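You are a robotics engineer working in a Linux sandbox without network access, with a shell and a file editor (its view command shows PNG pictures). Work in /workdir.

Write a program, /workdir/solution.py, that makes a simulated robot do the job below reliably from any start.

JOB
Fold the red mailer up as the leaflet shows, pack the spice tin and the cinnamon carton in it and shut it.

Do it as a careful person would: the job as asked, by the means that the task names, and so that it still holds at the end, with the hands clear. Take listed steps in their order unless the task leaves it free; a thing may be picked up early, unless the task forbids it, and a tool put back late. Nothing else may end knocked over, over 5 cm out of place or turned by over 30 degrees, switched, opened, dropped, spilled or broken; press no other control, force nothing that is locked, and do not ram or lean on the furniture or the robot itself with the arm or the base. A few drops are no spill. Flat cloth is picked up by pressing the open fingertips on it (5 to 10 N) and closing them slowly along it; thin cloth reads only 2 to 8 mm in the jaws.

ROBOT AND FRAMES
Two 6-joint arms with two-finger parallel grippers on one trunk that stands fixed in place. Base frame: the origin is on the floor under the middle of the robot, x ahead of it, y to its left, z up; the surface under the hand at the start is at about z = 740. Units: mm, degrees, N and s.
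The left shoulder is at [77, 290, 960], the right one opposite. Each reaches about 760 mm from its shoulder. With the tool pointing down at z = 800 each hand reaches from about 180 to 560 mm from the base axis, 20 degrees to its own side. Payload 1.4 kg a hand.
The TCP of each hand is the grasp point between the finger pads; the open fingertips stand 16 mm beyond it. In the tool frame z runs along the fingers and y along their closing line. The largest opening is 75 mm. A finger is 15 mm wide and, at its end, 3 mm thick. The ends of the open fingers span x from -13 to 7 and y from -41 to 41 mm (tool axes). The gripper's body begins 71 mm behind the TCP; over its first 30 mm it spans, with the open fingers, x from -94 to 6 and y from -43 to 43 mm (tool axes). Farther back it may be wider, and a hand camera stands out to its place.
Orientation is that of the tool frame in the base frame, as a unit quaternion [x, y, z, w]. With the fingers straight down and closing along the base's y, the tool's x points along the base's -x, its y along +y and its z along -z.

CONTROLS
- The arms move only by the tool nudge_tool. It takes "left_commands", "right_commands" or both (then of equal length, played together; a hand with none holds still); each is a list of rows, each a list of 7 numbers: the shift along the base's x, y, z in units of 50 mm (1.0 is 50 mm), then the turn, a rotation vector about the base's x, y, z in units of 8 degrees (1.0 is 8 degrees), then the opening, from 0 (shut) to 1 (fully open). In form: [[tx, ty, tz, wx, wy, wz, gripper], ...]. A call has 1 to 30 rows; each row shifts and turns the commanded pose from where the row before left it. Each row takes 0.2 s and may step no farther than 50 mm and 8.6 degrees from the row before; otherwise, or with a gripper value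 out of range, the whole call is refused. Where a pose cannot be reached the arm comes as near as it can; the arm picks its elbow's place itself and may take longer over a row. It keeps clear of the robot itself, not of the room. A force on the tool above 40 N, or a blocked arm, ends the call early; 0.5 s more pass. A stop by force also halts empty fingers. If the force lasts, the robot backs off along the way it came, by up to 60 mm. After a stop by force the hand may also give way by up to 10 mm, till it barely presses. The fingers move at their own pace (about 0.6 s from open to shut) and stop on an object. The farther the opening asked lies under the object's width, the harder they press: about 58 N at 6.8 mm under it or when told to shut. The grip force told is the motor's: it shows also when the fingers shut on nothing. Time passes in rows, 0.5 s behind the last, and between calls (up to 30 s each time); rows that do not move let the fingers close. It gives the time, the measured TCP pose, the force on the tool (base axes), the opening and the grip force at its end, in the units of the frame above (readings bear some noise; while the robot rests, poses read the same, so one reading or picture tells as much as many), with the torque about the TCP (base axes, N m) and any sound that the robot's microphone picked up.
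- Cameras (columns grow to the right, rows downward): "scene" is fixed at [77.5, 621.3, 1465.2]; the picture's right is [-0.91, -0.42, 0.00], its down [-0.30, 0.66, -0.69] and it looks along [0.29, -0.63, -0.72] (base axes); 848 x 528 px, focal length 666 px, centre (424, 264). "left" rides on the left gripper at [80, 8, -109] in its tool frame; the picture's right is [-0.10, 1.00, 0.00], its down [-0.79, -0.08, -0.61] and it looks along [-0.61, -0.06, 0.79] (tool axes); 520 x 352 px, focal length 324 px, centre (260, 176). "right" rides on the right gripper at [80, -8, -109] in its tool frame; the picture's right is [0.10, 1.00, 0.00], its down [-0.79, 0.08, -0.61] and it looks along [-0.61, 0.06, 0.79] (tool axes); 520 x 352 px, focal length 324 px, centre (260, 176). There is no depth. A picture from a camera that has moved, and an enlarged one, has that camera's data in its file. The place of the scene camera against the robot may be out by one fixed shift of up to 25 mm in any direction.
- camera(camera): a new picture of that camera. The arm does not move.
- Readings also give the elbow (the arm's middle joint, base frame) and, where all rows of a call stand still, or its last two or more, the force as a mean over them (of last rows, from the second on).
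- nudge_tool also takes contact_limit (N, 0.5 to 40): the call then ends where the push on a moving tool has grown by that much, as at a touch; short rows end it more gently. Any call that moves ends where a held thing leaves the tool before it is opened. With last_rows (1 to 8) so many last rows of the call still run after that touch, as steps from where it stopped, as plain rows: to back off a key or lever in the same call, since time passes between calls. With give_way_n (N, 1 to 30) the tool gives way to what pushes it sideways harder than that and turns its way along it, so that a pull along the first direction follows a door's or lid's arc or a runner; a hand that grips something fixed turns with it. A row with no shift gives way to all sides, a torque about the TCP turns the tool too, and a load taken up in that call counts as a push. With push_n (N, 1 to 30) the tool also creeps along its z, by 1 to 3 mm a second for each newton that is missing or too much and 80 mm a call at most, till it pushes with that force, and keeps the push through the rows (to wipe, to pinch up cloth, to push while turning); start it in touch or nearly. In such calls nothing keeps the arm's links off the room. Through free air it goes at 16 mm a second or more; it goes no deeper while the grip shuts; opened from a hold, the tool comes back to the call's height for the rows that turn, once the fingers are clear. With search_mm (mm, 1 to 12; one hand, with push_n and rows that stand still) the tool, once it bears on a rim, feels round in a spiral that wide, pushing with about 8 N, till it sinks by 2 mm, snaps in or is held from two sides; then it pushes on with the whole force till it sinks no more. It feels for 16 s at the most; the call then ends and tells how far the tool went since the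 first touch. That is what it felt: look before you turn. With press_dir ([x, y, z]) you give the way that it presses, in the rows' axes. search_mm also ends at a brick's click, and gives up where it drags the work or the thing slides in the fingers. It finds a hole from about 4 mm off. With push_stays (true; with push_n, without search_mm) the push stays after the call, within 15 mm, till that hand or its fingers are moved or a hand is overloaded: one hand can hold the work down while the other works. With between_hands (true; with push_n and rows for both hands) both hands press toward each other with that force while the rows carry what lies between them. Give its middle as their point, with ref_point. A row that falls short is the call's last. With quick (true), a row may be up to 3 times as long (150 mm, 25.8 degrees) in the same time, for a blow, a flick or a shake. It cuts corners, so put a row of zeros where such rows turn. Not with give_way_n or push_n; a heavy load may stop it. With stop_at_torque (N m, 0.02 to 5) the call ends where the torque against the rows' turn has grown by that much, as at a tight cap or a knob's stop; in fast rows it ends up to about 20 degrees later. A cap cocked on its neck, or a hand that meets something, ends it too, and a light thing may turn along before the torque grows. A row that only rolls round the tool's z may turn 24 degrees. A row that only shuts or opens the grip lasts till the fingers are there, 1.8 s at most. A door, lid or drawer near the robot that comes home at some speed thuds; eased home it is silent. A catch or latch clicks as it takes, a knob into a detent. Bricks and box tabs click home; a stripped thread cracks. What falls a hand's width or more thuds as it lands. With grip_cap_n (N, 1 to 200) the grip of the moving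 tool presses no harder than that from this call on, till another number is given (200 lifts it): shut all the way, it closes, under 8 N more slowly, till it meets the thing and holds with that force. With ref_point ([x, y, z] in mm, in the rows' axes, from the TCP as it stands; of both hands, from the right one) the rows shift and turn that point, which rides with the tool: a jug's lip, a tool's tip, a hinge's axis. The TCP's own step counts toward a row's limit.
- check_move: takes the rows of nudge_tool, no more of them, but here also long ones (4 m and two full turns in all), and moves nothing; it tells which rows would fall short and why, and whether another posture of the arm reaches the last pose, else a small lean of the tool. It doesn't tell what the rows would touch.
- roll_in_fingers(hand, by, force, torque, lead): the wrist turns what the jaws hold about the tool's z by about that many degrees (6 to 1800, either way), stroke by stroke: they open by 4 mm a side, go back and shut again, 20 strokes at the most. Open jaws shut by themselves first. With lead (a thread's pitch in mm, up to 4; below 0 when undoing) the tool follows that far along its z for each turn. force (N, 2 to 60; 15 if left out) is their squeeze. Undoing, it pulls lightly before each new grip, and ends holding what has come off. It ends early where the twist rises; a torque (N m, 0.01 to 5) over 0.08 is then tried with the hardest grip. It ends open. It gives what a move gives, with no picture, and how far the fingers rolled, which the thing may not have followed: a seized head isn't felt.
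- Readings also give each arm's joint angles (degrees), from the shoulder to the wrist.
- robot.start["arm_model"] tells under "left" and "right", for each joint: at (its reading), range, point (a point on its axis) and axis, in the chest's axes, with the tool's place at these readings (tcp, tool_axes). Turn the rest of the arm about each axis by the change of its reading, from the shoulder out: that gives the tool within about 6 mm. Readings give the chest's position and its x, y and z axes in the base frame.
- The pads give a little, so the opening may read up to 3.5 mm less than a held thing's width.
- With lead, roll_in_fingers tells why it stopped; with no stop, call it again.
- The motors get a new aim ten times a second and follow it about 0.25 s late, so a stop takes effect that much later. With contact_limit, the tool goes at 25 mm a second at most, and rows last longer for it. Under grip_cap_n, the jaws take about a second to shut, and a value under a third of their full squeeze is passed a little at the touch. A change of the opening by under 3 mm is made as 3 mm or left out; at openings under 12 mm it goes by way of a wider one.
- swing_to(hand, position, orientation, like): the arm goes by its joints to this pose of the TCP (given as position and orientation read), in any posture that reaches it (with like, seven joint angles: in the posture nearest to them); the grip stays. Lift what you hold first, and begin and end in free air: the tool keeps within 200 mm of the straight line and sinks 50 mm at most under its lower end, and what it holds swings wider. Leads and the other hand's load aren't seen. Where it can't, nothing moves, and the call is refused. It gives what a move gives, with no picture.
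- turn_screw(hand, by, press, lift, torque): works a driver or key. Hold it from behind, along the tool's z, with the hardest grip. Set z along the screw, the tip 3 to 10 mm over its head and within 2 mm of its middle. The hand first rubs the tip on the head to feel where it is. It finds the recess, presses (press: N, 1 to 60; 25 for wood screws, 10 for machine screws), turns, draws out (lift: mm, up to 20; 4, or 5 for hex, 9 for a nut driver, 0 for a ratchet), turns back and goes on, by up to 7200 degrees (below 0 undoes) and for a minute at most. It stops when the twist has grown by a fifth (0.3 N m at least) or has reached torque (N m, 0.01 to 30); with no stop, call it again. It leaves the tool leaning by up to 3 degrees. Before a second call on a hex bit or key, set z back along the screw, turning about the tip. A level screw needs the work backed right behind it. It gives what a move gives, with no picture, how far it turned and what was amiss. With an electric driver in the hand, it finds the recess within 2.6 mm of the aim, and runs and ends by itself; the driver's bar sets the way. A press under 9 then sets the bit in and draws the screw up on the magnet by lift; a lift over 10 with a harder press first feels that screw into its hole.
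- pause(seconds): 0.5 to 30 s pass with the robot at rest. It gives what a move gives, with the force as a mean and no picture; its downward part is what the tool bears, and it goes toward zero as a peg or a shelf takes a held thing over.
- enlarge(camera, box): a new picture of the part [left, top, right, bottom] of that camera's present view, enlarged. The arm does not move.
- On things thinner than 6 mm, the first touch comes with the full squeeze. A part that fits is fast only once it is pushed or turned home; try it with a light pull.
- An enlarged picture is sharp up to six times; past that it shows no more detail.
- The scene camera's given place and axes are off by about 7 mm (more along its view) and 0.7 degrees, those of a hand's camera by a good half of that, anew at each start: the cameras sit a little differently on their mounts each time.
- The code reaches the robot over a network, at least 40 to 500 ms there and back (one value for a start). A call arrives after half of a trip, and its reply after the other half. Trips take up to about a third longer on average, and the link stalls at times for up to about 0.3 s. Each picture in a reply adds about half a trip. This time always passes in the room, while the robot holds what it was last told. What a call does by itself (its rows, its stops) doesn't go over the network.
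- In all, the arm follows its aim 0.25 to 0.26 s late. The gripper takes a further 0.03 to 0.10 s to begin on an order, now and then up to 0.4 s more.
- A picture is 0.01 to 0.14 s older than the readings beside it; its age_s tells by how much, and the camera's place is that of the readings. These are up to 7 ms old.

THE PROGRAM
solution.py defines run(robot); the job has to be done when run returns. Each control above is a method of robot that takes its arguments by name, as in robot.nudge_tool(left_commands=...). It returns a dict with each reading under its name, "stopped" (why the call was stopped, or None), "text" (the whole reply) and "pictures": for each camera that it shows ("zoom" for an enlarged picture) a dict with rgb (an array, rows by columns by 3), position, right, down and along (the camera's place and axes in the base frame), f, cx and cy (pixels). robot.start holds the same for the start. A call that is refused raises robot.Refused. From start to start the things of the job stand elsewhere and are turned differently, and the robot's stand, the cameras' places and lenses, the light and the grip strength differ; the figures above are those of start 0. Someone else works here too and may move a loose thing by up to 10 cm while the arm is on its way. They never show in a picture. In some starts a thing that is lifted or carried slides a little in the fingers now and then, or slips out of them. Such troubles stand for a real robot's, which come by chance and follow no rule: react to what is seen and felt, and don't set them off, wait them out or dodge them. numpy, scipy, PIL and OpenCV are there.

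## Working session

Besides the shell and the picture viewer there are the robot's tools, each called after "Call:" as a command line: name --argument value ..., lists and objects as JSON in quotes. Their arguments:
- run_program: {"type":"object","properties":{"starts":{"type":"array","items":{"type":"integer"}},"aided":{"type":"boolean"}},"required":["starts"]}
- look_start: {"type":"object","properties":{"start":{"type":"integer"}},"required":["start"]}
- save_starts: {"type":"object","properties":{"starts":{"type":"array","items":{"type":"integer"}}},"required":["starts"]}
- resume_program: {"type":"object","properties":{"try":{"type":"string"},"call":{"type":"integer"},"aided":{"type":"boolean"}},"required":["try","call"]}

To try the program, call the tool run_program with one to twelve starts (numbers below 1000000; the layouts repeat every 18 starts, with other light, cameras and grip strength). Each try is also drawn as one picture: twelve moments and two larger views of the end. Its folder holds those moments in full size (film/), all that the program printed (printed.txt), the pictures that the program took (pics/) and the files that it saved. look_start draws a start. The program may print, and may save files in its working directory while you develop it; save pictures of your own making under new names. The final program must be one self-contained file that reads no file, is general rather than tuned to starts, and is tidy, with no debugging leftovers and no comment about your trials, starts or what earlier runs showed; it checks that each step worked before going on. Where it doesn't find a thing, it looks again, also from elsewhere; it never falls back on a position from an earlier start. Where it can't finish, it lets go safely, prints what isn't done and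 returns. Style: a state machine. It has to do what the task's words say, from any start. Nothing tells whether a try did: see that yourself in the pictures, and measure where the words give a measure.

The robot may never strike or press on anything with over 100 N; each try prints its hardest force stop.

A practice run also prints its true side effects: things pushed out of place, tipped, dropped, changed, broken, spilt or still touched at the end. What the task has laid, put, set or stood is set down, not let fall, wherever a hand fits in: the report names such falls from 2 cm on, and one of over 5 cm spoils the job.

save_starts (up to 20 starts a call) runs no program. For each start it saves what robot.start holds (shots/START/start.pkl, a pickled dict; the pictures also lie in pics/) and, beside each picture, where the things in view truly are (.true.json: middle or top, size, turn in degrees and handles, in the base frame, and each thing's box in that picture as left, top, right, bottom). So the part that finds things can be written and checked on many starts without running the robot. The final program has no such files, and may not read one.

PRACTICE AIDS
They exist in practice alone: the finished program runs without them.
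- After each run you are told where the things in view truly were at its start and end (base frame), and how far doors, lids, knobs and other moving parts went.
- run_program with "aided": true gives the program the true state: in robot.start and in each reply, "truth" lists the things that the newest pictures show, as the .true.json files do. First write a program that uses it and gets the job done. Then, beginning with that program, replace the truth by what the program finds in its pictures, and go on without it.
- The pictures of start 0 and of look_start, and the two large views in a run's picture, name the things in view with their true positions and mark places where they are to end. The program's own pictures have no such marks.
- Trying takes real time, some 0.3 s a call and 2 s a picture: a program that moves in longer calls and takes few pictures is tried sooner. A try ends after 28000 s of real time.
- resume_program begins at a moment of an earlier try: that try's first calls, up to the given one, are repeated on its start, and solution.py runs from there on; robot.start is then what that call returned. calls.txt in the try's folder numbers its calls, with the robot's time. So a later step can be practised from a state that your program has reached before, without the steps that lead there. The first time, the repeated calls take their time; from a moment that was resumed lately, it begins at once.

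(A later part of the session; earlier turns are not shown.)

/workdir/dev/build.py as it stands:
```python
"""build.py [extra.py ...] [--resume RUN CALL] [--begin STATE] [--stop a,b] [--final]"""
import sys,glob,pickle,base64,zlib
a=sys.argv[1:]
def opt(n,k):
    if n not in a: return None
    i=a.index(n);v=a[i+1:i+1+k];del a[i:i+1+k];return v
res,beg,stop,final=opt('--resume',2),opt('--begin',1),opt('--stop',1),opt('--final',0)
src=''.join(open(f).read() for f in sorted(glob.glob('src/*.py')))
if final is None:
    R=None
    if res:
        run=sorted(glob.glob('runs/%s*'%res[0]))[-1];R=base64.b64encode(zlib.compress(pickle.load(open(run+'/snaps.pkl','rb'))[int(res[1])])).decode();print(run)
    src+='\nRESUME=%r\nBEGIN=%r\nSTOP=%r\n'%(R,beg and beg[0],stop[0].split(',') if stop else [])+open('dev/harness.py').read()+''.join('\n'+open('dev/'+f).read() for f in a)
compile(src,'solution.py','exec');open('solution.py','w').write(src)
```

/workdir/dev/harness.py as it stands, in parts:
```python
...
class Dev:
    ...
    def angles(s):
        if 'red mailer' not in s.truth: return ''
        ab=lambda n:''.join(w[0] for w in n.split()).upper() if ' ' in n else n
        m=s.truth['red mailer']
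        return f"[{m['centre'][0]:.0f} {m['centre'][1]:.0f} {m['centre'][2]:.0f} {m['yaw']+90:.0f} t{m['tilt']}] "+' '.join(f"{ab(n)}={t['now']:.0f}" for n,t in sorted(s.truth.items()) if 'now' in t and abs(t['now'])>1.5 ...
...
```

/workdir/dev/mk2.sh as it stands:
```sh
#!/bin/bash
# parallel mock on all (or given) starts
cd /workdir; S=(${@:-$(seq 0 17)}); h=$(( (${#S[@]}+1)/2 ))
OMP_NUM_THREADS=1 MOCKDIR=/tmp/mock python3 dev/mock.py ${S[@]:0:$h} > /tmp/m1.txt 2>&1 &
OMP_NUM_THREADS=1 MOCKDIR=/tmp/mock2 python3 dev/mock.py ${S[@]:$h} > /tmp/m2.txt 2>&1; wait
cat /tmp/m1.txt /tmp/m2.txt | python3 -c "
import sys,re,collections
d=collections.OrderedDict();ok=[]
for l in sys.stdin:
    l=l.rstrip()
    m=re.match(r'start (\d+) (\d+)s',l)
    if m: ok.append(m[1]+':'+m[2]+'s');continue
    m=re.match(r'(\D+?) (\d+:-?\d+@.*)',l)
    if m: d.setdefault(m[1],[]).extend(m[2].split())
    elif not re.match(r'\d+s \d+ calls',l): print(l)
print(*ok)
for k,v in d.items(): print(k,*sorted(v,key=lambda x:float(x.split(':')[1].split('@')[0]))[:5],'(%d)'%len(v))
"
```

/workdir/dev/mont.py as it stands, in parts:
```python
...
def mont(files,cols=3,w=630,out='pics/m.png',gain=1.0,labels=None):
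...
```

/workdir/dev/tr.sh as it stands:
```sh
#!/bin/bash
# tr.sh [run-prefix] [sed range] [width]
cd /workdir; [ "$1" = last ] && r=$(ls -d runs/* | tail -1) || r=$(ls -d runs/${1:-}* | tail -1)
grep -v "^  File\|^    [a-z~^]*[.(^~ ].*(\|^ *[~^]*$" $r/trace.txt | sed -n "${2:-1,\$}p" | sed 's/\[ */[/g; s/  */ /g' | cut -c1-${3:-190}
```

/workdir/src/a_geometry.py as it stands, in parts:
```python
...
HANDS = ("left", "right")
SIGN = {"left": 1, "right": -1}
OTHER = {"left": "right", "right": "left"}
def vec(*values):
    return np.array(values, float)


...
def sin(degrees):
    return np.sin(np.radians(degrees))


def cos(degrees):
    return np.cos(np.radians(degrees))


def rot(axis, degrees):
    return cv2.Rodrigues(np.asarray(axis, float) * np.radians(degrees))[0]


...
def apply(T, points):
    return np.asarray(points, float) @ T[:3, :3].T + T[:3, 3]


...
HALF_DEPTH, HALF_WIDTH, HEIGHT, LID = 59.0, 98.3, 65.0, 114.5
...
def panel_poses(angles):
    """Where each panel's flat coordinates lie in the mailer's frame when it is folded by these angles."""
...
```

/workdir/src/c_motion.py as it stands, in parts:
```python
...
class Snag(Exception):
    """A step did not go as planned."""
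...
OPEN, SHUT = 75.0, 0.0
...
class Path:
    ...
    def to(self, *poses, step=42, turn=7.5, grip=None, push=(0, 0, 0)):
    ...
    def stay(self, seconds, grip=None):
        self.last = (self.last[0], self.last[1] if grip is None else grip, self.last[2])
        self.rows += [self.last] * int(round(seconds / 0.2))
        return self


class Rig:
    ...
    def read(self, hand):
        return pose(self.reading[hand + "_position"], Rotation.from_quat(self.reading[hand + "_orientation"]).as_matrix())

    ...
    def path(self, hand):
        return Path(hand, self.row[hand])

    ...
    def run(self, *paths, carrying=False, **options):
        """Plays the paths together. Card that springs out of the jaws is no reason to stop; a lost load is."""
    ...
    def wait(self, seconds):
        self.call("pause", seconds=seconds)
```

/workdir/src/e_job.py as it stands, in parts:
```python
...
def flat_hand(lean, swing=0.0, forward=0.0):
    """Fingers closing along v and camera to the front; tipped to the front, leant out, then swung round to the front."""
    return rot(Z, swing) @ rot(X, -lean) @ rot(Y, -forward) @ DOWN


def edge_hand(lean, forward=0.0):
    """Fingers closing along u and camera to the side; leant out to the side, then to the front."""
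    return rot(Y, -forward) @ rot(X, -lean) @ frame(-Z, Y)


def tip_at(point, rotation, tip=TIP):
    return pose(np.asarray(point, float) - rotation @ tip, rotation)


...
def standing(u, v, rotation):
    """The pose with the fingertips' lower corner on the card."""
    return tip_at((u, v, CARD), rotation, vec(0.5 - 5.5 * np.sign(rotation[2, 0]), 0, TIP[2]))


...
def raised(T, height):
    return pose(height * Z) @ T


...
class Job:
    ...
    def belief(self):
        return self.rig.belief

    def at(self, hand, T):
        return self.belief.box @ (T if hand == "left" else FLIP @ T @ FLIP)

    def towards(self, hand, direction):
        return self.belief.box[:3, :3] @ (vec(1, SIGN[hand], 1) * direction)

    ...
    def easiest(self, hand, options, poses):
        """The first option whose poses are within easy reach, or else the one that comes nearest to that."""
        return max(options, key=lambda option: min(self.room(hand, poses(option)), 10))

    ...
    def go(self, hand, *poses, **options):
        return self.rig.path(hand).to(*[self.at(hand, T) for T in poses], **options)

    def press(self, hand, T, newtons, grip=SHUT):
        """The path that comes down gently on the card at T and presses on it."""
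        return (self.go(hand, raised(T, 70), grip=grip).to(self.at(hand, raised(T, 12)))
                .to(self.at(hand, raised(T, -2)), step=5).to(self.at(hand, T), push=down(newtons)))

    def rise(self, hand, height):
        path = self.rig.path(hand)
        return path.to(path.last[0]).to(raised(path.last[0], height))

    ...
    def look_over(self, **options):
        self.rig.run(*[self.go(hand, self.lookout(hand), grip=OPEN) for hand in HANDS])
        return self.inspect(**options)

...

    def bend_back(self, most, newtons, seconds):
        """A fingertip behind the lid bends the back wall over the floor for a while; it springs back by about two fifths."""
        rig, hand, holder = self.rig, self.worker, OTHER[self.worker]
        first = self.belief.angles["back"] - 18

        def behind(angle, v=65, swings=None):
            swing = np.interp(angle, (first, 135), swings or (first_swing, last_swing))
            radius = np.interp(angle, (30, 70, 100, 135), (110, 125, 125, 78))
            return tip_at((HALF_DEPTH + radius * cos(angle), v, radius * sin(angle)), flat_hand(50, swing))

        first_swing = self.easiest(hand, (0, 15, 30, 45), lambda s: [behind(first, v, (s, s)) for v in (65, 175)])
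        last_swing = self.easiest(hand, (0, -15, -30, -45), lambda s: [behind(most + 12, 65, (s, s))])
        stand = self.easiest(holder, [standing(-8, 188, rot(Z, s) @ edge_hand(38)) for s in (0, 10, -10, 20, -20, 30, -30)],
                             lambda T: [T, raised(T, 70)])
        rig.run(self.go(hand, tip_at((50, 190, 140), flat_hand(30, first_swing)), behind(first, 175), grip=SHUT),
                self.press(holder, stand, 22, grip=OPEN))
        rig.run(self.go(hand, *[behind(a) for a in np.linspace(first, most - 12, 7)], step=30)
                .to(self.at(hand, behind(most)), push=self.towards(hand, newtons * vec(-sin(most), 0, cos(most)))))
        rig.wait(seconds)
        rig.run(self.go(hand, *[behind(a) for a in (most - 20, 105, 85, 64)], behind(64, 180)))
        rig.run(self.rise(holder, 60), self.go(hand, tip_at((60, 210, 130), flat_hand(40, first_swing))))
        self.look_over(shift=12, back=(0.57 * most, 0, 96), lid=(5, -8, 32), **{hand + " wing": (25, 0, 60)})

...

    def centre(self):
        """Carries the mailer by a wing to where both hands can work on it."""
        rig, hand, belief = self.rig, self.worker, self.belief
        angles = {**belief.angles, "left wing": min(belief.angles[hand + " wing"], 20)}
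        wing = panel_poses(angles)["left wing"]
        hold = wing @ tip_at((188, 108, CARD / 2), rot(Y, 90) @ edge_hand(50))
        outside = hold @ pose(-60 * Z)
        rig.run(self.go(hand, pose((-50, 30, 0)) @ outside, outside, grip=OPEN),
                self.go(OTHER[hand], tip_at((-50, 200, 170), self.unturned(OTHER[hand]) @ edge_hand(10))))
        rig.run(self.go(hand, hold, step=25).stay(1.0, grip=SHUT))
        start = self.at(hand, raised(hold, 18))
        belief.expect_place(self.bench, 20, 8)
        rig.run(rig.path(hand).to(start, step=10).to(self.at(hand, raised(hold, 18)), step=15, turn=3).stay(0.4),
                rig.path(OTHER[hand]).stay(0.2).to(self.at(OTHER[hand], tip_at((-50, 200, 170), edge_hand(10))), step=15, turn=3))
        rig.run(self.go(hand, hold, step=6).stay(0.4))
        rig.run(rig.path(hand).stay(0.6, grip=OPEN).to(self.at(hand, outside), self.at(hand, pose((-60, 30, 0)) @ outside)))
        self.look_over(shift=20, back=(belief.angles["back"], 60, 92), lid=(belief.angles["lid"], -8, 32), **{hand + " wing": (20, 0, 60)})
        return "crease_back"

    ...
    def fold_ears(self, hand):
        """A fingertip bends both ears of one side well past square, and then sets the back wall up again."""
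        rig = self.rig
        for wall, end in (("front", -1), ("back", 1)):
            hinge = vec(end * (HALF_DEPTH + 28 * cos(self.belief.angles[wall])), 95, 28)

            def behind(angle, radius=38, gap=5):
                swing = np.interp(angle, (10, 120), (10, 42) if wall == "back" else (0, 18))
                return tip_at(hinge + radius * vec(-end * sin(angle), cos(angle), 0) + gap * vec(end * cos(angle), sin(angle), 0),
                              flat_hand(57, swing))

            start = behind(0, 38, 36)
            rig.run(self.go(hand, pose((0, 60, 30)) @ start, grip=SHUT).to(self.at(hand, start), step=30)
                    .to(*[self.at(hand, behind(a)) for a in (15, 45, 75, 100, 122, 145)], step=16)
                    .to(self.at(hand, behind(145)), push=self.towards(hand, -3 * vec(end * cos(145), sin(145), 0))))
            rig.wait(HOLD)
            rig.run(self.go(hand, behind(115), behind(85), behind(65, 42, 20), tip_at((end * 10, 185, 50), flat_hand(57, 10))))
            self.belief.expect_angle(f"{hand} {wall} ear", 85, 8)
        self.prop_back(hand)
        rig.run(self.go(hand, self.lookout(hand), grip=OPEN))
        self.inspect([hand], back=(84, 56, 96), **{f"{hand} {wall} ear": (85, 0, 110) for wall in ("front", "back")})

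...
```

Call:
resume_program --try "023_start0" --call 39 --aided true

```text
start 0: the program ran to its end; ended at 330 s after 83 calls; force stops 0; side effects: none; picture: runs/037_start0/film.png
truly, at the start (base frame, mm): red mailer middle [329.0, -13.0, 741.0], turned -80.0 degrees; spice tin middle [394.0, 370.0, 750.0], turned -121.0 degrees; red mailer inside top [333.0, -12.0, 743.0], turned -80.0 degrees; cinnamon carton middle [460.0, -387.0, 750.0], turned -71.0 degrees; red mailer left outer wall middle [307.0, 116.0, 741.0], turned to -0.0 degrees (shut 90.0, open 0.0); red mailer left wall top middle [301.0, 152.0, 741.0], turned to 0.0 degrees (shut 90.0, open 0.0); red mailer left inner wall middle [295.0, 186.0, 741.0], turned to 0.0 degrees (shut 90.0, open 0.0); red mailer left back ear middle [398.0, 122.0, 741.0], turned to 0.0 degrees (shut 90.0, open 0.0); red mailer left front ear middle [220.0, 92.0, 741.0], turned to -0.0 degrees (shut 90.0, open 0.0); red mailer right outer wall middle [351.0, -142.0, 741.0], turned to -0.0 degrees (shut 90.0, open 0.0); red mailer right front ear middle [260.0, -148.0, 741.0], turned to -0.0 degrees (shut 90.0, open 0.0); red mailer right wall top middle [357.0, -177.0, 741.0], turned to 0.0 degrees (shut 90.0, open 0.0); red mailer right inner wall middle [363.0, -212.0, 741.0], turned to 0.0 degrees (shut 90.0, open 0.0); red mailer front wall middle [239.0, -28.0, 741.0], turned to 0.0 degrees (shut 90.0, open 0.0); red mailer back wall middle [420.0, 2.0, 741.0], turned to -0.0 degrees (shut 90.0, open 0.0); red mailer right back ear middle [438.0, -117.0, 741.0], turned to 0.0 degrees (shut 90.0, open 0.0)
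truly, at the end (base frame, mm): red mailer middle [465.0, 41.0, 742.0], turned -106.0 degrees; spice tin middle [394.0, 370.0, 750.0], turned -121.0 degrees; red mailer inside top [468.0, 40.0, 743.0], turned -106.0 degrees; cinnamon carton middle [460.0, -387.0, 750.0], turned -71.0 degrees; red mailer right lid wing middle [495.0, -82.0, 864.0], turned to -7.8 degrees (shut 90.0, open 0.0); red mailer left front ear middle [411.0, 182.0, 742.0], turned to 0.1 degrees (shut 90.0, open 0.0); red mailer left lid wing middle [543.0, 133.0, 862.0], turned to 21.0 degrees (shut 90.0, open 0.0); red mailer right inner wall middle [410.0, -153.0, 742.0], turned to 0.5 degrees (shut 90.0, open 0.0); red mailer tuck flap middle [501.0, 31.0, 945.0], turned to 18.9 degrees (shut 90.0, open 0.0); red mailer right wall top middle [419.0, -119.0, 742.0], turned to -0.5 degrees (shut 90.0, open 0.0); red mailer front wall middle [377.0, 66.0, 742.0], turned to 0.0 degrees (shut 90.0, open 0.0); red mailer right outer wall middle [429.0, -85.0, 742.0], turned to 0.0 degrees (shut 90.0, open 0.0); red mailer lid middle [521.0, 25.0, 863.0], turned to 15.4 degrees (shut 90.0, open 0.0); red mailer right front ear middle [345.0, -51.0, 742.0], turned to 0.0 degrees (shut 90.0, open 0.0); red mailer left outer wall middle [500.0, 167.0, 742.0], turned to 0.0 degrees (shut 90.0, open 0.0); red mailer right back ear middle [503.0, -93.0, 771.0], turned to -24.2 degrees (shut 90.0, open 0.0)
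truly, parts that move: red mailer left outer wall turns from 90 (shut) to 0 (open) degrees: -0 at the start, -0 to 0.1 on the way, 0 at the end; red mailer left wall top turns from 90 (shut) to 0 (open) degrees: 0 at the start, 0 to 0.1 on the way, 0 at the end; red mailer left inner wall turns from 90 (shut) to 0 (open) degrees: 0 at the start, -0.1 to 0 on the way, -0 at the end; red mailer left back ear turns from 90 (shut) to 0 (open) degrees: 0 at the start, -43.7 to 0 on the way, -23.6 at the end; red mailer left front ear turns from 90 (shut) to 0 (open) degrees: -0 at the start, -0 to 0.2 on the way, 0.1 at the end; red mailer right outer wall turns from 90 (shut) to 0 (open) degrees: -0 at the start, -0 to 0.8 on the way, 0 at the end; red mailer right front ear turns from 90 (shut) to 0 (open) degrees: -0 at the start, -0.3 to 1.3 on the way, 0 at the end; red mailer right wall top turns from 90 (shut) to 0 (open) degrees: 0 at the start, -0.7 to 0 on the way, -0.5 at the end
```

```bash
cd /workdir; dev/tr.sh last '1,$' 220 | sed 's/RLW=-.//' | grep -v "camera"
```

```text
--- crease_back @39
 40 95.2 bend_back l:[122 174 106] lag[-2 1 -1] F[-6 -2 0] w0 r:[-10 -186 4] lag[2 1 1] F[-1 -1 21] w75 [390 4 742 -1 t0] BW=80 LLW=20 
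 41 99.7 bend_back l:[-8 63 40] lag[-5 2 -10] F[4 3 19] w0 [390 4 741 -1 t0] BW=143 LBE=-10 LLW=20 lid=40 RBE=-10 
 42 115.4 pause [390 4 741 -1 t0] BW=152 LBE=-44 LLW=20 lid=30 RBE=-46 
 43 118.5 bend_back l:[113 179 111] lag[0 1 0] F[-7 -1 0] w0 [390 4 742 -1 t0] BW=95 LBE=-23 LLW=20 lid=30 RBE=-24 
 44 120.9 bend_back l:[58 211 129] lag[2 -1 1] F[3 -1 0] w0 r:[-6 -183 66] lag[-2 -1 -1] F[-1 -1 -2] w75 [390 5 742 -1 t0] BW=95 LBE=-23 LLW=20 lid=18 RBE=-24 
 45 124.8 look_over l:[-39 174 164] lag[-1 1 1] F[0 0 -1] w75 r:[-39 -174 164] lag[-1 -1 1] F[-2 -1 0] w75 [390 5 742 -1 t0] BW=95 LBE=-23 LLW=20 lid=18 RBE=-24 
 fit 0.88/127 [386.7 -2.4 -0.9] b=97 l=13
 fit 0.76/112 [387.8 -1.1 -0.8] b=96 l=14 lw=2
--- raise_front @47
 48 130.2 raise_front r:[-20 -58 3] lag[5 3 2] F[-1 -3 27] w0 [447 62 742 -2 t0] BW=105 LBE=-23 LLW=20 lid=22 RBE=-24 
 49 132.1 prise l:[-93 55 67] lag[1 1 -2] F[1 0 2] w75 [447 62 742 -2 t0] BW=92 LBE=-23 LLW=20 lid=16 RBE=-24  TF=19
 fit 0.00/0 [387.8 -1.1 -0.8] b=96 l=14 lw=2
 51 133.6 prise l:[-92 55 16] lag[-1 1 -1] F[1 0 3] w75 [447 62 742 -2 t0] BW=92 LBE=-23 LLW=20 lid=16 RBE=-24  TF=19
 52 137.8 try_run l:[-89 59 12] lag[2 -2 3] F[-2 -1 10] w46 [447 62 742 -2 t0] BW=89 LBE=-23 LLW=20 lid=16 RBE=-24  TF=19
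 53 139.6 try_run l:[-104 59 12] lag[11 -2 -1] F[-1 1 8] w74 [447 62 742 -2 t0] BW=89 LBE=-23 LLW=20 lid=16 RBE=-24  TF=19
 54 143.5 try_run l:[-88 59 16] lag[4 -2 3] F[-3 0 9] w48 [447 62 742 -2 t0] BW=86 LBE=-23 LLW=20 lid=15 RBE=-24  TF=19
 55 145.4 try_run l:[-104 59 15] lag[12 -2 -2] F[1 -2 6] w75 [447 62 742 -2 t0] BW=86 LBE=-23 LLW=20 lid=15 RBE=-24  TF=19
 56 147.2 prise l:[-91 58 64] lag[-1 -1 0] F[3 -3 -1] w75 [447 62 742 -2 t0] BW=86 LBE=-23 LLW=20 lid=15 RBE=-24  TF=19
 fit 0.00/0 [387.8 -1.1 -0.8] f=60 b=96 l=14 lw=2
 58 154.4 raise_front l:[-17 52 94] lag[-28 6 -26] F[-1 0 -1] w75 [447 62 742 -2 t0] BW=86 LBE=-23 LLW=20 lid=15 RBE=-24  TF=19
 59 155.9 raise_front l:[-17 52 94] lag[-28 6 -26] F[-2 0 -1] w75 [447 62 742 -2 t0] BW=86 LBE=-23 LLW=20 lid=15 RBE=-24  TF=19
 60 157.8 raise_front l:[-72 61 22] lag[-1 -3 0] F[-1 2 1] w62 [447 62 742 -2 t0] BW=86 LBE=-23 LLW=20 lid=15 RBE=-24  TF=19
 61 160.3 raise_front r:[-15 -55 94] lag[0 0 1] F[0 -1 -2] w0 [447 63 741 -2 t0] BW=86 LBE=-23 LLW=20 lid=15 RBE=-24  TF=19
 62 162.7 raise_front l:[-81 70 10] lag[8 -12 11] F[0 1 1] w0 [447 63 741 -2 t0] BW=86 LBE=-23 LLW=20 lid=15 RBE=-24  TF=19
 63 165.0 raise_front l:[-58 65 15] lag[5 -7 10] F[-4 2 1] w0 r:[-36 -176 164] lag[-4 1 1] F[0 -1 -1] w75 [447 63 741 -2 t0] BW=85 LBE=-23 LLW=20 lid=15 RBE=-24  TF=19
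 64 168.8 pause [447 63 741 -2 t0] BW=85 LBE=-23 LLW=20 lid=15 RBE=-24  TF=19
 65 170.7 raise_front l:[-78 80 3] lag[20 -22 23] F[-2 2 8] w0 [447 63 741 -2 t0] BW=85 LBE=-23 LLW=20 lid=15 RBE=-24  TF=19
 fit 0.22/29 [390.7 -9.9 -0.1] f=90 b=71 l=14 lw=2
--- right_ears @66
 67 177.8 fold_ears r:[-44 -65 28] lag[10 -2 0] F[1 -1 -1] w0 [447 63 741 -2 t0] BW=85 LBE=-23 LLW=20 lid=15 RBE=-24  TF=19
 68 182.5 pause [447 63 741 -2 t0] BW=85 LBE=-23 LLW=20 lid=15 RBE=-24  TF=19
 69 184.2 fold_ears r:[-12 -187 47] lag[2 2 3] F[-1 1 0] w0 [447 63 741 -2 t0] BW=85 LBE=-23 LLW=20 lid=15 RBE=-24  TF=19
 70 188.6 fold_ears r:[53 -66 35] lag[-11 -1 -7] F[-2 -1 0] w0 [447 63 741 -2 t0] BW=85 LBE=-23 LLW=20 lid=15 RBE=-24  TF=19
 71 193.3 pause [447 63 741 -2 t0] BW=85 LBE=-23 LLW=20 lid=15 RBE=-24  TF=19
 72 195.4 fold_ears r:[12 -185 50] lag[-2 0 0] F[-5 2 2] w0 [447 63 741 -2 t0] BW=85 LBE=-23 LLW=20 lid=15 RBE=-24  TF=19
 73 200.8 prop_back r:[30 -204 73] lag[0 -1 1] F[5 -1 -3] w0 [447 63 741 -2 t0] BW=85 LBE=-23 LLW=20 lid=15 RBE=-24  TF=19
 74 204.8 fold_ears r:[-39 -175 164] lag[-1 0 1] F[1 -1 -1] w74 [447 63 741 -2 t0] BW=85 LBE=-23 LLW=20 lid=15 RBE=-24  TF=19
 fit 0.29/39 [391.5 -6.5 -0.2] f=90 b=70 l=15 lw=2 rfe=84 rbe=-5
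--- left_ears @75
 76 210.6 hold_front r:[-78 -75 3] lag[19 17 23] F[0 1 11] w0 [447 63 741 -2 t0] BW=85 LBE=-23 LLW=20 lid=15 RBE=-24  TF=19
 77 213.7 release_front l:[-60 66 103] lag[-2 -2 3] F[0 1 -2] w40 [447 63 741 -2 t0] BW=85 LBE=-23 LLW=20 lid=15 RBE=-24  TF=19
 78 220.2 fold_ears l:[-43 63 26] lag[10 3 2] F[0 0 1] w0 [447 63 741 -2 t0] BW=85 LBE=-23 LLW=20 lid=15 RBE=-24  TF=19
 79 225.0 pause [447 63 741 -2 t0] BW=85 LBE=-23 LLW=20 lid=15 RBE=-24  TF=19
 80 226.7 fold_ears l:[-10 186 50] lag[0 -1 0] F[0 -2 -2] w0 [447 63 741 -2 t0] BW=85 LBE=-23 LLW=20 lid=15 RBE=-24  TF=19
 81 231.1 fold_ears l:[52 65 36] lag[-10 1 -8] F[-3 1 2] w0 [451 60 741 -5 t0] BW=84 LBE=-24 LLW=21 lid=15 RBE=-24  TF=19
 82 235.9 pause [451 60 741 -5 t0] BW=84 LBE=-24 LLW=21 lid=15 RBE=-24  TF=19
 83 238.0 fold_ears l:[11 185 52] lag[-1 0 -2] F[-4 -2 1] w0 [451 60 741 -5 t0] BW=84 LBE=-24 LLW=21 lid=15 RBE=-24  TF=19
 84 243.4 prop_back l:[30 208 72] lag[0 -3 2] F[4 1 -3] w0 [463 39 742 -16 t0] BW=84 LBE=-24 LLW=21 lid=15 RBE=-24  TF=19
 85 247.3 fold_ears l:[-39 176 164] lag[-1 -1 1] F[1 0 0] w75 [463 39 742 -16 t0] BW=84 LBE=-24 LLW=21 lid=15 RBE=-24  TF=19
 fit 0.09/11 [401.9 -8.6 -1.9] f=90 b=56 l=15 lfe=84 lw=2 rfe=84 rbe=-5
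--- left_wall @86
 87 252.3 roll_wall l:[-24 245 12] lag[2 -1 0] F[1 1 1] w0 r:[-73 -69 24] lag[6 5 9] F[3 2 -1] w0 [463 39 742 -16 t0] BW=84 LBE=-24 LLW=21 lid=15 RBE=-24  TF=19
 88 253.8 roll_wall l:[-22 205 11] lag[0 -2 1] F[0 0 2] w0 [463 39 742 -16 t0] BW=84 LBE=-24 LLW=21 lid=15 RBE=-24  TF=19
 89 256.1 roll_wall r:[-81 -77 4] lag[14 19 22] F[-2 -2 8] w0 [463 39 742 -16 t0] BW=84 LBE=-24 LLW=21 lid=15 RBE=-24  TF=19
 90 258.5 roll_wall l:[-21 167 80] lag[-1 6 -6] F[2 2 -1] w0 [463 39 742 -16 t0] BW=84 LBE=-24 LLW=21 lid=15 RBE=-24  TF=19
 91 260.7 roll_wall l:[-25 109 84] lag[3 4 -1] F[1 2 0] w58 [463 39 742 -16 t0] BW=83 LBE=-24 LLW=21 lid=15 RBE=-24  TF=19
 92 262.6 roll_wall l:[-31 82 67] lag[9 2 8] F[0 2 2] w58 [463 39 742 -16 t0] BW=83 LBE=-24 LLW=21 lid=15 RBE=-24  TF=19
 93 264.8 roll_wall l:[-30 83 42] lag[8 -7 13] F[0 1 -2] w58 [463 39 742 -16 t0] BW=83 LBE=-24 LLW=21 lid=15 RBE=-24  TF=19
 94 266.6 roll_wall l:[-30 86 29] lag[8 -8 10] F[1 1 -1] w46 [463 39 742 -16 t0] BW=83 LBE=-24 LLW=21 lid=15 RBE=-24  TF=19
 95 268.3 roll_wall l:[-26 88 25] lag[4 -3 4] F[-2 2 0] w29 [463 39 742 -16 t0] BW=83 LBE=-24 LLW=21 lid=15 RBE=-24  TF=19
 96 270.9 roll_wall l:[-24 96 23] lag[2 -2 1] F[2 -2 -1] w0 [463 39 742 -16 t0] BW=83 LBE=-24 LLW=21 lid=15 RBE=-24  TF=19
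 97 272.2 roll_wall l:[-42 107 6] lag[20 -12 20] F[-1 2 5] w0 [463 39 742 -16 t0] BW=83 LBE=-24 LLW=21 lid=15 RBE=-24  TF=19
 98 274.0 roll_wall l:[-41 106 6] lag[19 -9 20] F[-1 1 3] w0 [463 39 742 -16 t0] BW=83 LBE=-24 LLW=21 lid=15 RBE=-24  TF=19
 99 275.7 roll_wall l:[-41 106 7] lag[19 -8 21] F[-2 3 4] w0 [463 39 742 -16 t0] BW=83 LBE=-24 LLW=21 lid=15 RBE=-24  TF=19
100 277.3 roll_wall l:[-41 106 7] lag[19 -7 22] F[-2 3 4] w0 [463 39 742 -16 t0] BW=83 LBE=-24 LLW=21 lid=15 RBE=-24  TF=19
101 280.6 roll_wall l:[-22 95 110] lag[0 1 0] F[-4 2 -1] w36 [463 39 742 -16 t0] BW=83 LBE=-24 LLW=21 lid=15 RBE=-24  TF=19
--- right_wall @101
102 287.6 hold_front l:[-78 76 3] lag[19 -18 23] F[1 0 11] w0 [463 39 742 -16 t0] BW=83 LBE=-24 LLW=21 lid=15 RBE=-24  TF=19
103 290.6 release_front r:[-66 -58 106] lag[-1 0 0] F[0 0 -1] w40 [463 40 742 -16 t0] BW=83 LBE=-24 LLW=21 lid=15 RBE=-24  TF=19
104 294.8 roll_wall l:[-65 71 24] lag[7 -8 9] F[2 -1 -1] w0 r:[-21 -244 11] lag[-1 0 1] F[0 -1 2] w0 [463 40 742 -16 t0] BW=83 LBE=-24 LLW=21 lid=15 RBE=-24  TF=19
105 296.3 roll_wall r:[-23 -204 11] lag[1 1 1] F[0 -2 0] w0 [463 40 742 -16 t0] BW=83 LBE=-24 LLW=21 lid=15 RBE=-24  TF=19
106 298.6 roll_wall l:[-76 77 3] lag[18 -19 23] F[1 -1 8] w0 [463 40 742 -16 t0] BW=83 LBE=-24 LLW=21 lid=15 RBE=-24  TF=19
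107 301.0 roll_wall r:[-23 -168 81] lag[1 -5 -7] F[3 -2 -2] w0 [463 40 742 -16 t0] BW=83 LBE=-24 LLW=21 lid=15 RBE=-24  TF=19
108 303.2 roll_wall r:[-26 -109 85] lag[4 -4 -3] F[2 -1 -1] w58 [463 40 742 -16 t0] BW=83 LBE=-24 LLW=21 lid=15 RBE=-24  TF=19
109 305.1 roll_wall r:[-31 -82 69] lag[9 -1 7] F[-1 -1 1] w58 [463 40 742 -16 t0] BW=83 LBE=-24 LLW=21 lid=15 RBE=-24  TF=19
110 307.3 roll_wall r:[-30 -84 42] lag[8 9 13] F[2 0 -3] w58 [463 40 742 -16 t0] BW=83 LBE=-24 LLW=21 lid=15 RBE=-24  TF=19
111 309.0 roll_wall r:[-30 -86 29] lag[8 9 10] F[-3 -2 1] w46 [463 40 742 -16 t0] BW=83 LBE=-24 LLW=21 lid=15 RBE=-24  TF=19
112 310.8 roll_wall r:[-25 -88 25] lag[3 3 3] F[-2 -2 1] w29 [463 40 742 -16 t0] BW=83 LBE=-24 LLW=21 lid=15 RBE=-24  TF=19
113 313.3 roll_wall r:[-23 -95 24] lag[1 1 0] F[1 3 -1] w0 [463 40 742 -16 t0] BW=83 LBE=-24 LLW=21 lid=15 RBE=-24  TF=19
114 314.7 roll_wall r:[-44 -111 3] lag[22 15 23] F[-3 -2 2] w0 [463 40 742 -16 t0] BW=83 LBE=-24 LLW=21 lid=15 RBE=-24  TF=19
115 316.4 roll_wall r:[-44 -111 4] lag[22 14 23] F[-3 -3 1] w0 [463 40 742 -16 t0] BW=83 LBE=-24 LLW=21 lid=15 RBE=-24  TF=19
116 318.2 roll_wall r:[-43 -110 4] lag[21 12 24] F[-1 -3 2] w0 [463 40 742 -16 t0] BW=83 LBE=-24 LLW=21 lid=15 RBE=-24  TF=19
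117 319.9 roll_wall r:[-42 -109 5] lag[20 10 24] F[-1 -3 2] w0 [464 41 741 -16 t0] BW=83 LBE=-24 LLW=21 lid=15 RBE=-24  TF=19
118 323.1 roll_wall r:[-23 -94 110] lag[1 -2 0] F[3 3 -3] w36 [465 41 742 -16 t0] BW=83 LBE=-24 LLW=21 lid=15 RBE=-24  TF=19
119 326.2 release_front l:[-54 60 106] lag[-4 -2 0] F[0 0 -2] w40 [465 41 742 -16 t0] BW=83 LBE=-24 LLW=21 lid=15 RBE=-24  TF=19
120 329.6 look_over l:[-40 174 167] lag[0 1 -2] F[-1 1 1] w75 r:[-41 -175 164] lag[1 0 1] F[3 2 -2] w75 [465 41 742 -16 t0] BW=83 LBE=-24 LLW=21 lid=15 RBE=-24  TF=19
 fit 0.19/36 [402.3 3.7 -5.6] f=90 b=68 l=15 lfe=90 lbe=90 lw=2 lo=90 lt=90 li=90 rfe=90 rbe=90 ro=90 rt=90 ri=90
 fit 0.20/31 [400.6 5.4 -7.2] f=90 b=69 l=15 lfe=90 lbe=90 lw=2 lo=90 lt=90 li=90 rfe=90 rbe=90 ro=90 rt=90 ri=90
--- end @122
```

```bash
cd /workdir; ls runs/037_start0/film; python3 -c "
import sys,glob;sys.path.insert(0,'dev')
from mont import mont
f=sorted(glob.glob('runs/037_start0/film/*'))
mont([f[1],f[2],'runs/037_start0/fit_047_left.jpg','runs/037_start0/fit_047_right.jpg'],2,700,gain=1.2)"; sed -n 46,50p runs/037_start0/calls.txt | cut -c1-400; head -12 runs/037_start0/calls.txt | cut -c1-200
```

```text
00_90s.png
01_115s.png
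02_132s.png
03_140s.png
04_156s.png
05_178s.png
06_201s.png
07_227s.png
08_259s.png
09_272s.png
10_303s.png
11_330s.png
46 125.0 s camera
47 125.4 s camera
48 130.2 s nudge_tool
49 132.1 s nudge_tool
50 132.3 s camera
1 1.1 s nudge_tool
2 1.3 s camera
3 1.7 s camera
4 2.0 s camera
5 7.9 s nudge_tool
6 11.5 s nudge_tool
7 11.7 s camera
8 13.0 s nudge_tool
9 17.7 s nudge_tool
10 19.4 s nudge_tool
11 23.9 s nudge_tool
12 25.6 s nudge_tool
```

View /workdir/pics/m.png

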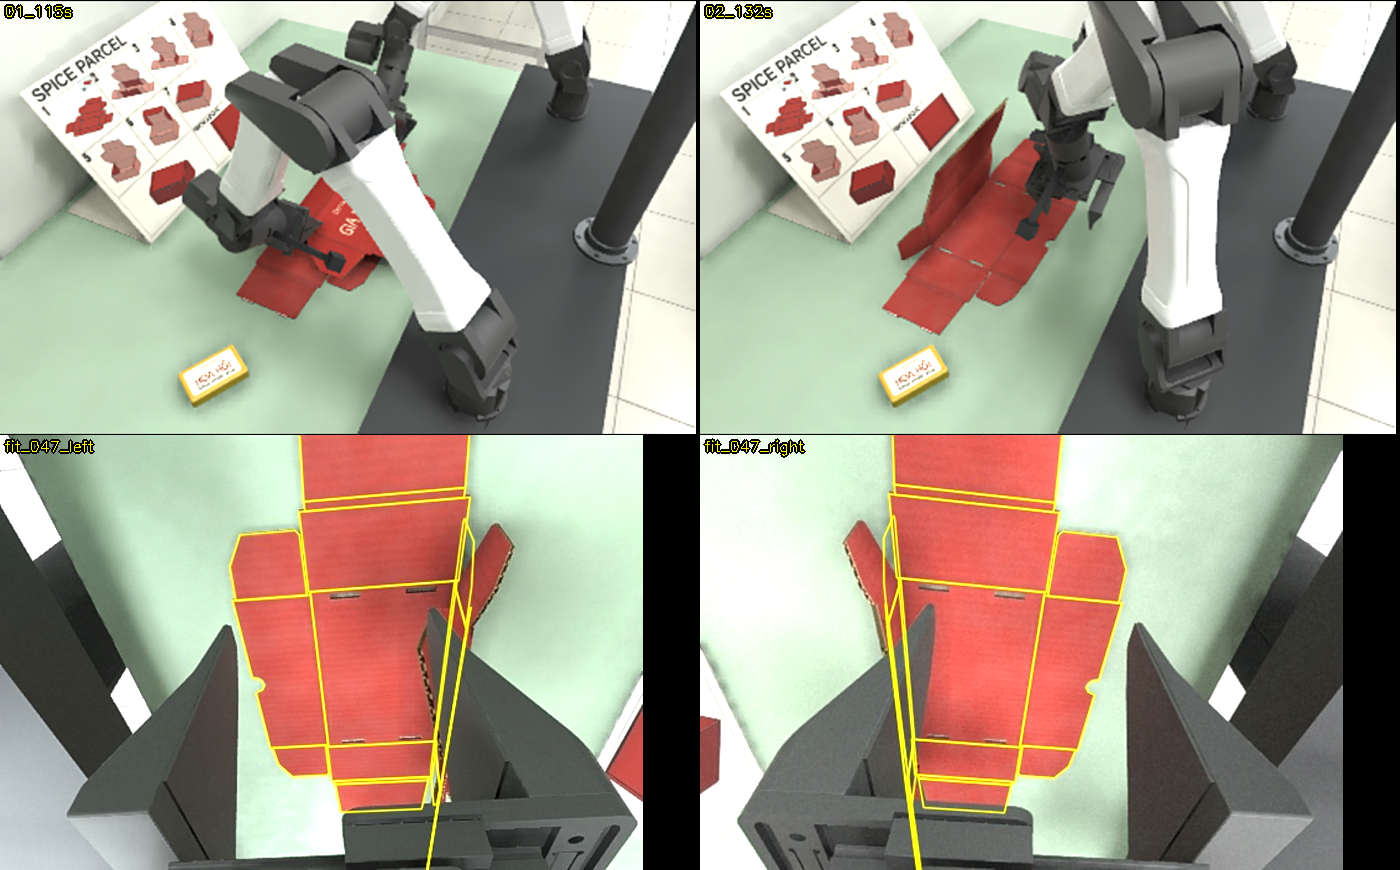

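```bash
cd /workdir; python3 - <<'EOF'
p='src/e_job.py';s=open(p).read()
a=s.index("    def bend_back(self");b=s.index("    def centre(self):")
s=s[:a]+'''    def bend_back(self, newtons):
        """A fingertip behind the lid bends the back wall over the floor, then presses on the wall itself with this force."""
        rig, hand, holder = self.rig, self.worker, OTHER[self.worker]
        first = self.belief.angles["back"] - 18

        def behind(angle, v=65, radius=None, swings=None):
            swing = np.interp(angle, (first, 135), swings or (first_swing, last_swing))
            radius = radius or np.interp(angle, (30, 70, 100, 135), (110, 125, 125, 90))
            return tip_at((HALF_DEPTH + radius * cos(angle), v, radius * sin(angle)), flat_hand(50, swing))

        first_swing = self.easiest(hand, (0, 15, 30, 45), lambda s: [behind(first, v, None, (s, s)) for v in (65, 175)])
        last_swing = self.easiest(hand, (0, -15, -30, -45), lambda s: [behind(150, 65, None, (s, s))])
        stand = self.easiest(holder, [standing(-8, 188, rot(Z, s) @ edge_hand(38)) for s in (0, 10, -10, 20, -20, 30, -30)],
                             lambda T: [T, raised(T, 70)])
        rig.run(self.go(hand, tip_at((50, 190, 140), flat_hand(30, first_swing)), behind(first, 175), grip=SHUT),
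                self.press(holder, stand, 22, grip=OPEN))
        path = self.go(hand, *[behind(a) for a in np.linspace(first, 135, 7)], step=30)
        if newtons:
            path.to(self.at(hand, behind(130, radius=46)), step=10).stay(0.4)
            path.to(self.at(hand, behind(143, radius=52)), push=self.towards(hand, newtons * vec(-sin(147), 0, cos(147))))
        rig.run(path)
        rig.wait(6 if newtons else 1)
        rig.run(self.go(hand, *[behind(a) for a in (120, 105, 85, 64)], behind(64, 180)))
        rig.run(self.rise(holder, 60), self.go(hand, tip_at((60, 210, 130), flat_hand(40, first_swing))))
        self.look_over(shift=12, back=(85 if newtons else 70, 0, 100), lid=(5, -8, 32), **{hand + " wing": (25, 0, 60)},
                       **{side + " back ear": (-8, -40, 8) for side in HANDS if newtons})

    def stand_back(self):
        self.bend_back(0)
        return "centre"

    def crease_back(self):
        """The side walls only roll over the back ears if the back wall stands all but upright by itself."""
        self.bend_back(18)
        return "lean_back"

    def lean_back(self):
        """An open finger eases the lid back, out of the way of the work on the front wall."""
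        rig, hand, holder = self.rig, self.worker, OTHER[self.worker]
        u = apply(panel_poses(self.belief.angles)[hand + " wing"], (188, SIGN[hand] * 135, 0))[0]

        def round_wing(middle, v):
            return tip_at((middle, v, 120), edge_hand(55))

        rig.run(self.go(hand, round_wing(u - 30, 190), round_wing(u - 5, 165), grip=OPEN),
                self.press(holder, standing(-20, 188, edge_hand(38)), 10, grip=OPEN))
        rig.run(self.go(hand, round_wing(u - 5, 112), round_wing(132, 112), step=20).stay(0.4)
                .to(self.at(hand, round_wing(95, 112)), self.at(hand, round_wing(85, 175)), self.at(hand, raised(round_wing(20, 190), 30))),
                rig.path(holder))
        rig.run(self.rise(holder, 60))
        self.look_over(back=(74, 56, 100), **{hand + " wing": (15, -8, 60)})
        return "raise_front"

'''+s[b:]
s=s.replace("start = behind(0, 38, 36)","start = behind(0, 38, 36 if wall == \"front\" else 46)")
open(p,'w').write(s)
EOF
python3 dev/build.py --stop right_ears; dev/mk2.sh 0 1 16 13;  python3 dev/build.py --resume 023_start0 39 --begin crease_back --stop left_wall
```

```text
0:158s 1:161s 16:167s 13:195s
prise_wing/prise/try_run left reach 0:7@11 (1)
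centre left lid 0:0@33 16:0@35 (2)
crease_back/bend_back left lid 0:0@41 16:0@41 (2)
lean_back left lid 16:0@49 0:1@49 (2)
raise_front/prise hands 16:18@62 0:19@62 1:21@62 13:21@79 (4)
raise_front/prise/try_run hands 16:20@60 0:21@60 1:24@60 13:24@77 (4)
raise_back right cinnamon carton 1:4@16 (1)
centre right lid 1:0@35 13:0@52 (2)
crease_back/bend_back right lid 1:0@43 13:0@58 (2)
lean_back right lid 1:1@49 13:1@66 (2)
stand_back/bend_back left plate 16:7@27 (1)
stand_back/bend_back/look_over left plate 16:6@29 (1)
lean_back right reach 13:-3@66 (1)
runs/023_start0
```

```bash
cd /workdir; python3 - <<'EOF'
p='src/e_job.py';s=open(p).read()
s=s.replace("return tip_at((middle, v, 120), edge_hand(55))","return tip_at((middle, v, 120), edge_hand(55, 8))").replace("round_wing(132, 112)","round_wing(126, 112)")
open(p,'w').write(s)
p='dev/harness.py';s=open(p).read()
s=s.replace("    return r\nBelief.fit=fit_dbg","    if r[0]<.3 and ABORT: raise Snag('bad fit')\n    return r\nABORT=True\nBelief.fit=fit_dbg")
open(p,'w').write(s)
EOF
python3 dev/build.py --resume 023_start0 39 --begin crease_back
```

```text
runs/023_start0
```

Call:
resume_program --try "023_start0" --call 39 --aided true

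```text
start 0: the program ran to its end; ended at 337 s after 89 calls; force stops 0; side effects: none; picture: runs/038_start0/film.png
truly, at the start (base frame, mm): red mailer middle [329.0, -13.0, 741.0], turned -80.0 degrees; spice tin middle [394.0, 370.0, 750.0], turned -121.0 degrees; red mailer inside top [333.0, -12.0, 743.0], turned -80.0 degrees; cinnamon carton middle [460.0, -387.0, 750.0], turned -71.0 degrees; red mailer left outer wall middle [307.0, 116.0, 741.0], turned to -0.0 degrees (shut 90.0, open 0.0); red mailer left wall top middle [301.0, 152.0, 741.0], turned to 0.0 degrees (shut 90.0, open 0.0); red mailer left inner wall middle [295.0, 186.0, 741.0], turned to 0.0 degrees (shut 90.0, open 0.0); red mailer left back ear middle [398.0, 122.0, 741.0], turned to 0.0 degrees (shut 90.0, open 0.0); red mailer left front ear middle [220.0, 92.0, 741.0], turned to -0.0 degrees (shut 90.0, open 0.0); red mailer right outer wall middle [351.0, -142.0, 741.0], turned to -0.0 degrees (shut 90.0, open 0.0); red mailer right front ear middle [260.0, -148.0, 741.0], turned to -0.0 degrees (shut 90.0, open 0.0); red mailer right wall top middle [357.0, -177.0, 741.0], turned to 0.0 degrees (shut 90.0, open 0.0); red mailer right inner wall middle [363.0, -212.0, 741.0], turned to 0.0 degrees (shut 90.0, open 0.0); red mailer front wall middle [239.0, -28.0, 741.0], turned to 0.0 degrees (shut 90.0, open 0.0); red mailer back wall middle [420.0, 2.0, 741.0], turned to -0.0 degrees (shut 90.0, open 0.0); red mailer right back ear middle [438.0, -117.0, 741.0], turned to 0.0 degrees (shut 90.0, open 0.0)
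truly, at the end (base frame, mm): red mailer middle [407.0, 1.0, 741.0], turned -88.0 degrees; spice tin middle [394.0, 370.0, 750.0], turned -121.0 degrees; red mailer inside top [411.0, 2.0, 743.0], turned -88.0 degrees; cinnamon carton middle [460.0, -387.0, 750.0], turned -71.0 degrees; red mailer right inner wall middle [410.0, -108.0, 812.0], turned to 69.2 degrees (shut 90.0, open 0.0); red mailer right wall top middle [411.0, -137.0, 796.0], turned to 35.3 degrees (shut 90.0, open 0.0); red mailer left inner wall middle [403.0, 123.0, 808.0], turned to 66.9 degrees (shut 90.0, open 0.0); red mailer left wall top middle [402.0, 150.0, 787.0], turned to 39.3 degrees (shut 90.0, open 0.0); red mailer right lid wing middle [489.0, -107.0, 863.0], turned to -6.8 degrees (shut 90.0, open 0.0); red mailer left lid wing middle [472.0, 113.0, 864.0], turned to 18.9 degrees (shut 90.0, open 0.0); red mailer right front ear middle [356.0, -96.0, 782.0], turned to 87.6 degrees (shut 90.0, open 0.0); red mailer left front ear middle [350.0, 95.0, 782.0], turned to 89.5 degrees (shut 90.0, open 0.0); red mailer right outer wall middle [411.0, -117.0, 767.0], turned to 51.7 degrees (shut 90.0, open 0.0); red mailer left outer wall middle [403.0, 124.0, 763.0], turned to 40.5 degrees (shut 90.0, open 0.0); red mailer right back ear middle [447.0, -93.0, 776.0], turned to 87.6 degrees (shut 90.0, open 0.0); red mailer left back ear middle [442.0, 103.0, 776.0], turned to 76.9 degrees (shut 90.0, open 0.0)
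truly, parts that move: red mailer left outer wall turns from 90 (shut) to 0 (open) degrees: -0 at the start, -0 to 90.4 on the way, 40.5 at the end; red mailer left wall top turns from 90 (shut) to 0 (open) degrees: 0 at the start, 0 to 70.9 on the way, 39.3 at the end; red mailer left inner wall turns from 90 (shut) to 0 (open) degrees: 0 at the start, -0.1 to 116.8 on the way, 66.9 at the end; red mailer left back ear turns from 90 (shut) to 0 (open) degrees: 0 at the start, -28.4 to 136 on the way, 76.9 at the end; red mailer left front ear turns from 90 (shut) to 0 (open) degrees: -0 at the start, -0 to 158.8 on the way, 89.5 at the end; red mailer right outer wall turns from 90 (shut) to 0 (open) degrees: -0 at the start, -0 to 90.5 on the way, 51.7 at the end; red mailer right front ear turns from 90 (shut) to 0 (open) degrees: -0 at the start, -0 to 154.4 on the way, 87.6 at the end; red mailer right wall top turns from 90 (shut) to 0 (open) degrees: 0 at the start, -0.8 to 66.5 on the way, 35.3 at the end
<run_path>.Snag: bad fit in ['step', 'right_wall', 'look_over', 'inspect', 'fit_dbg']
```

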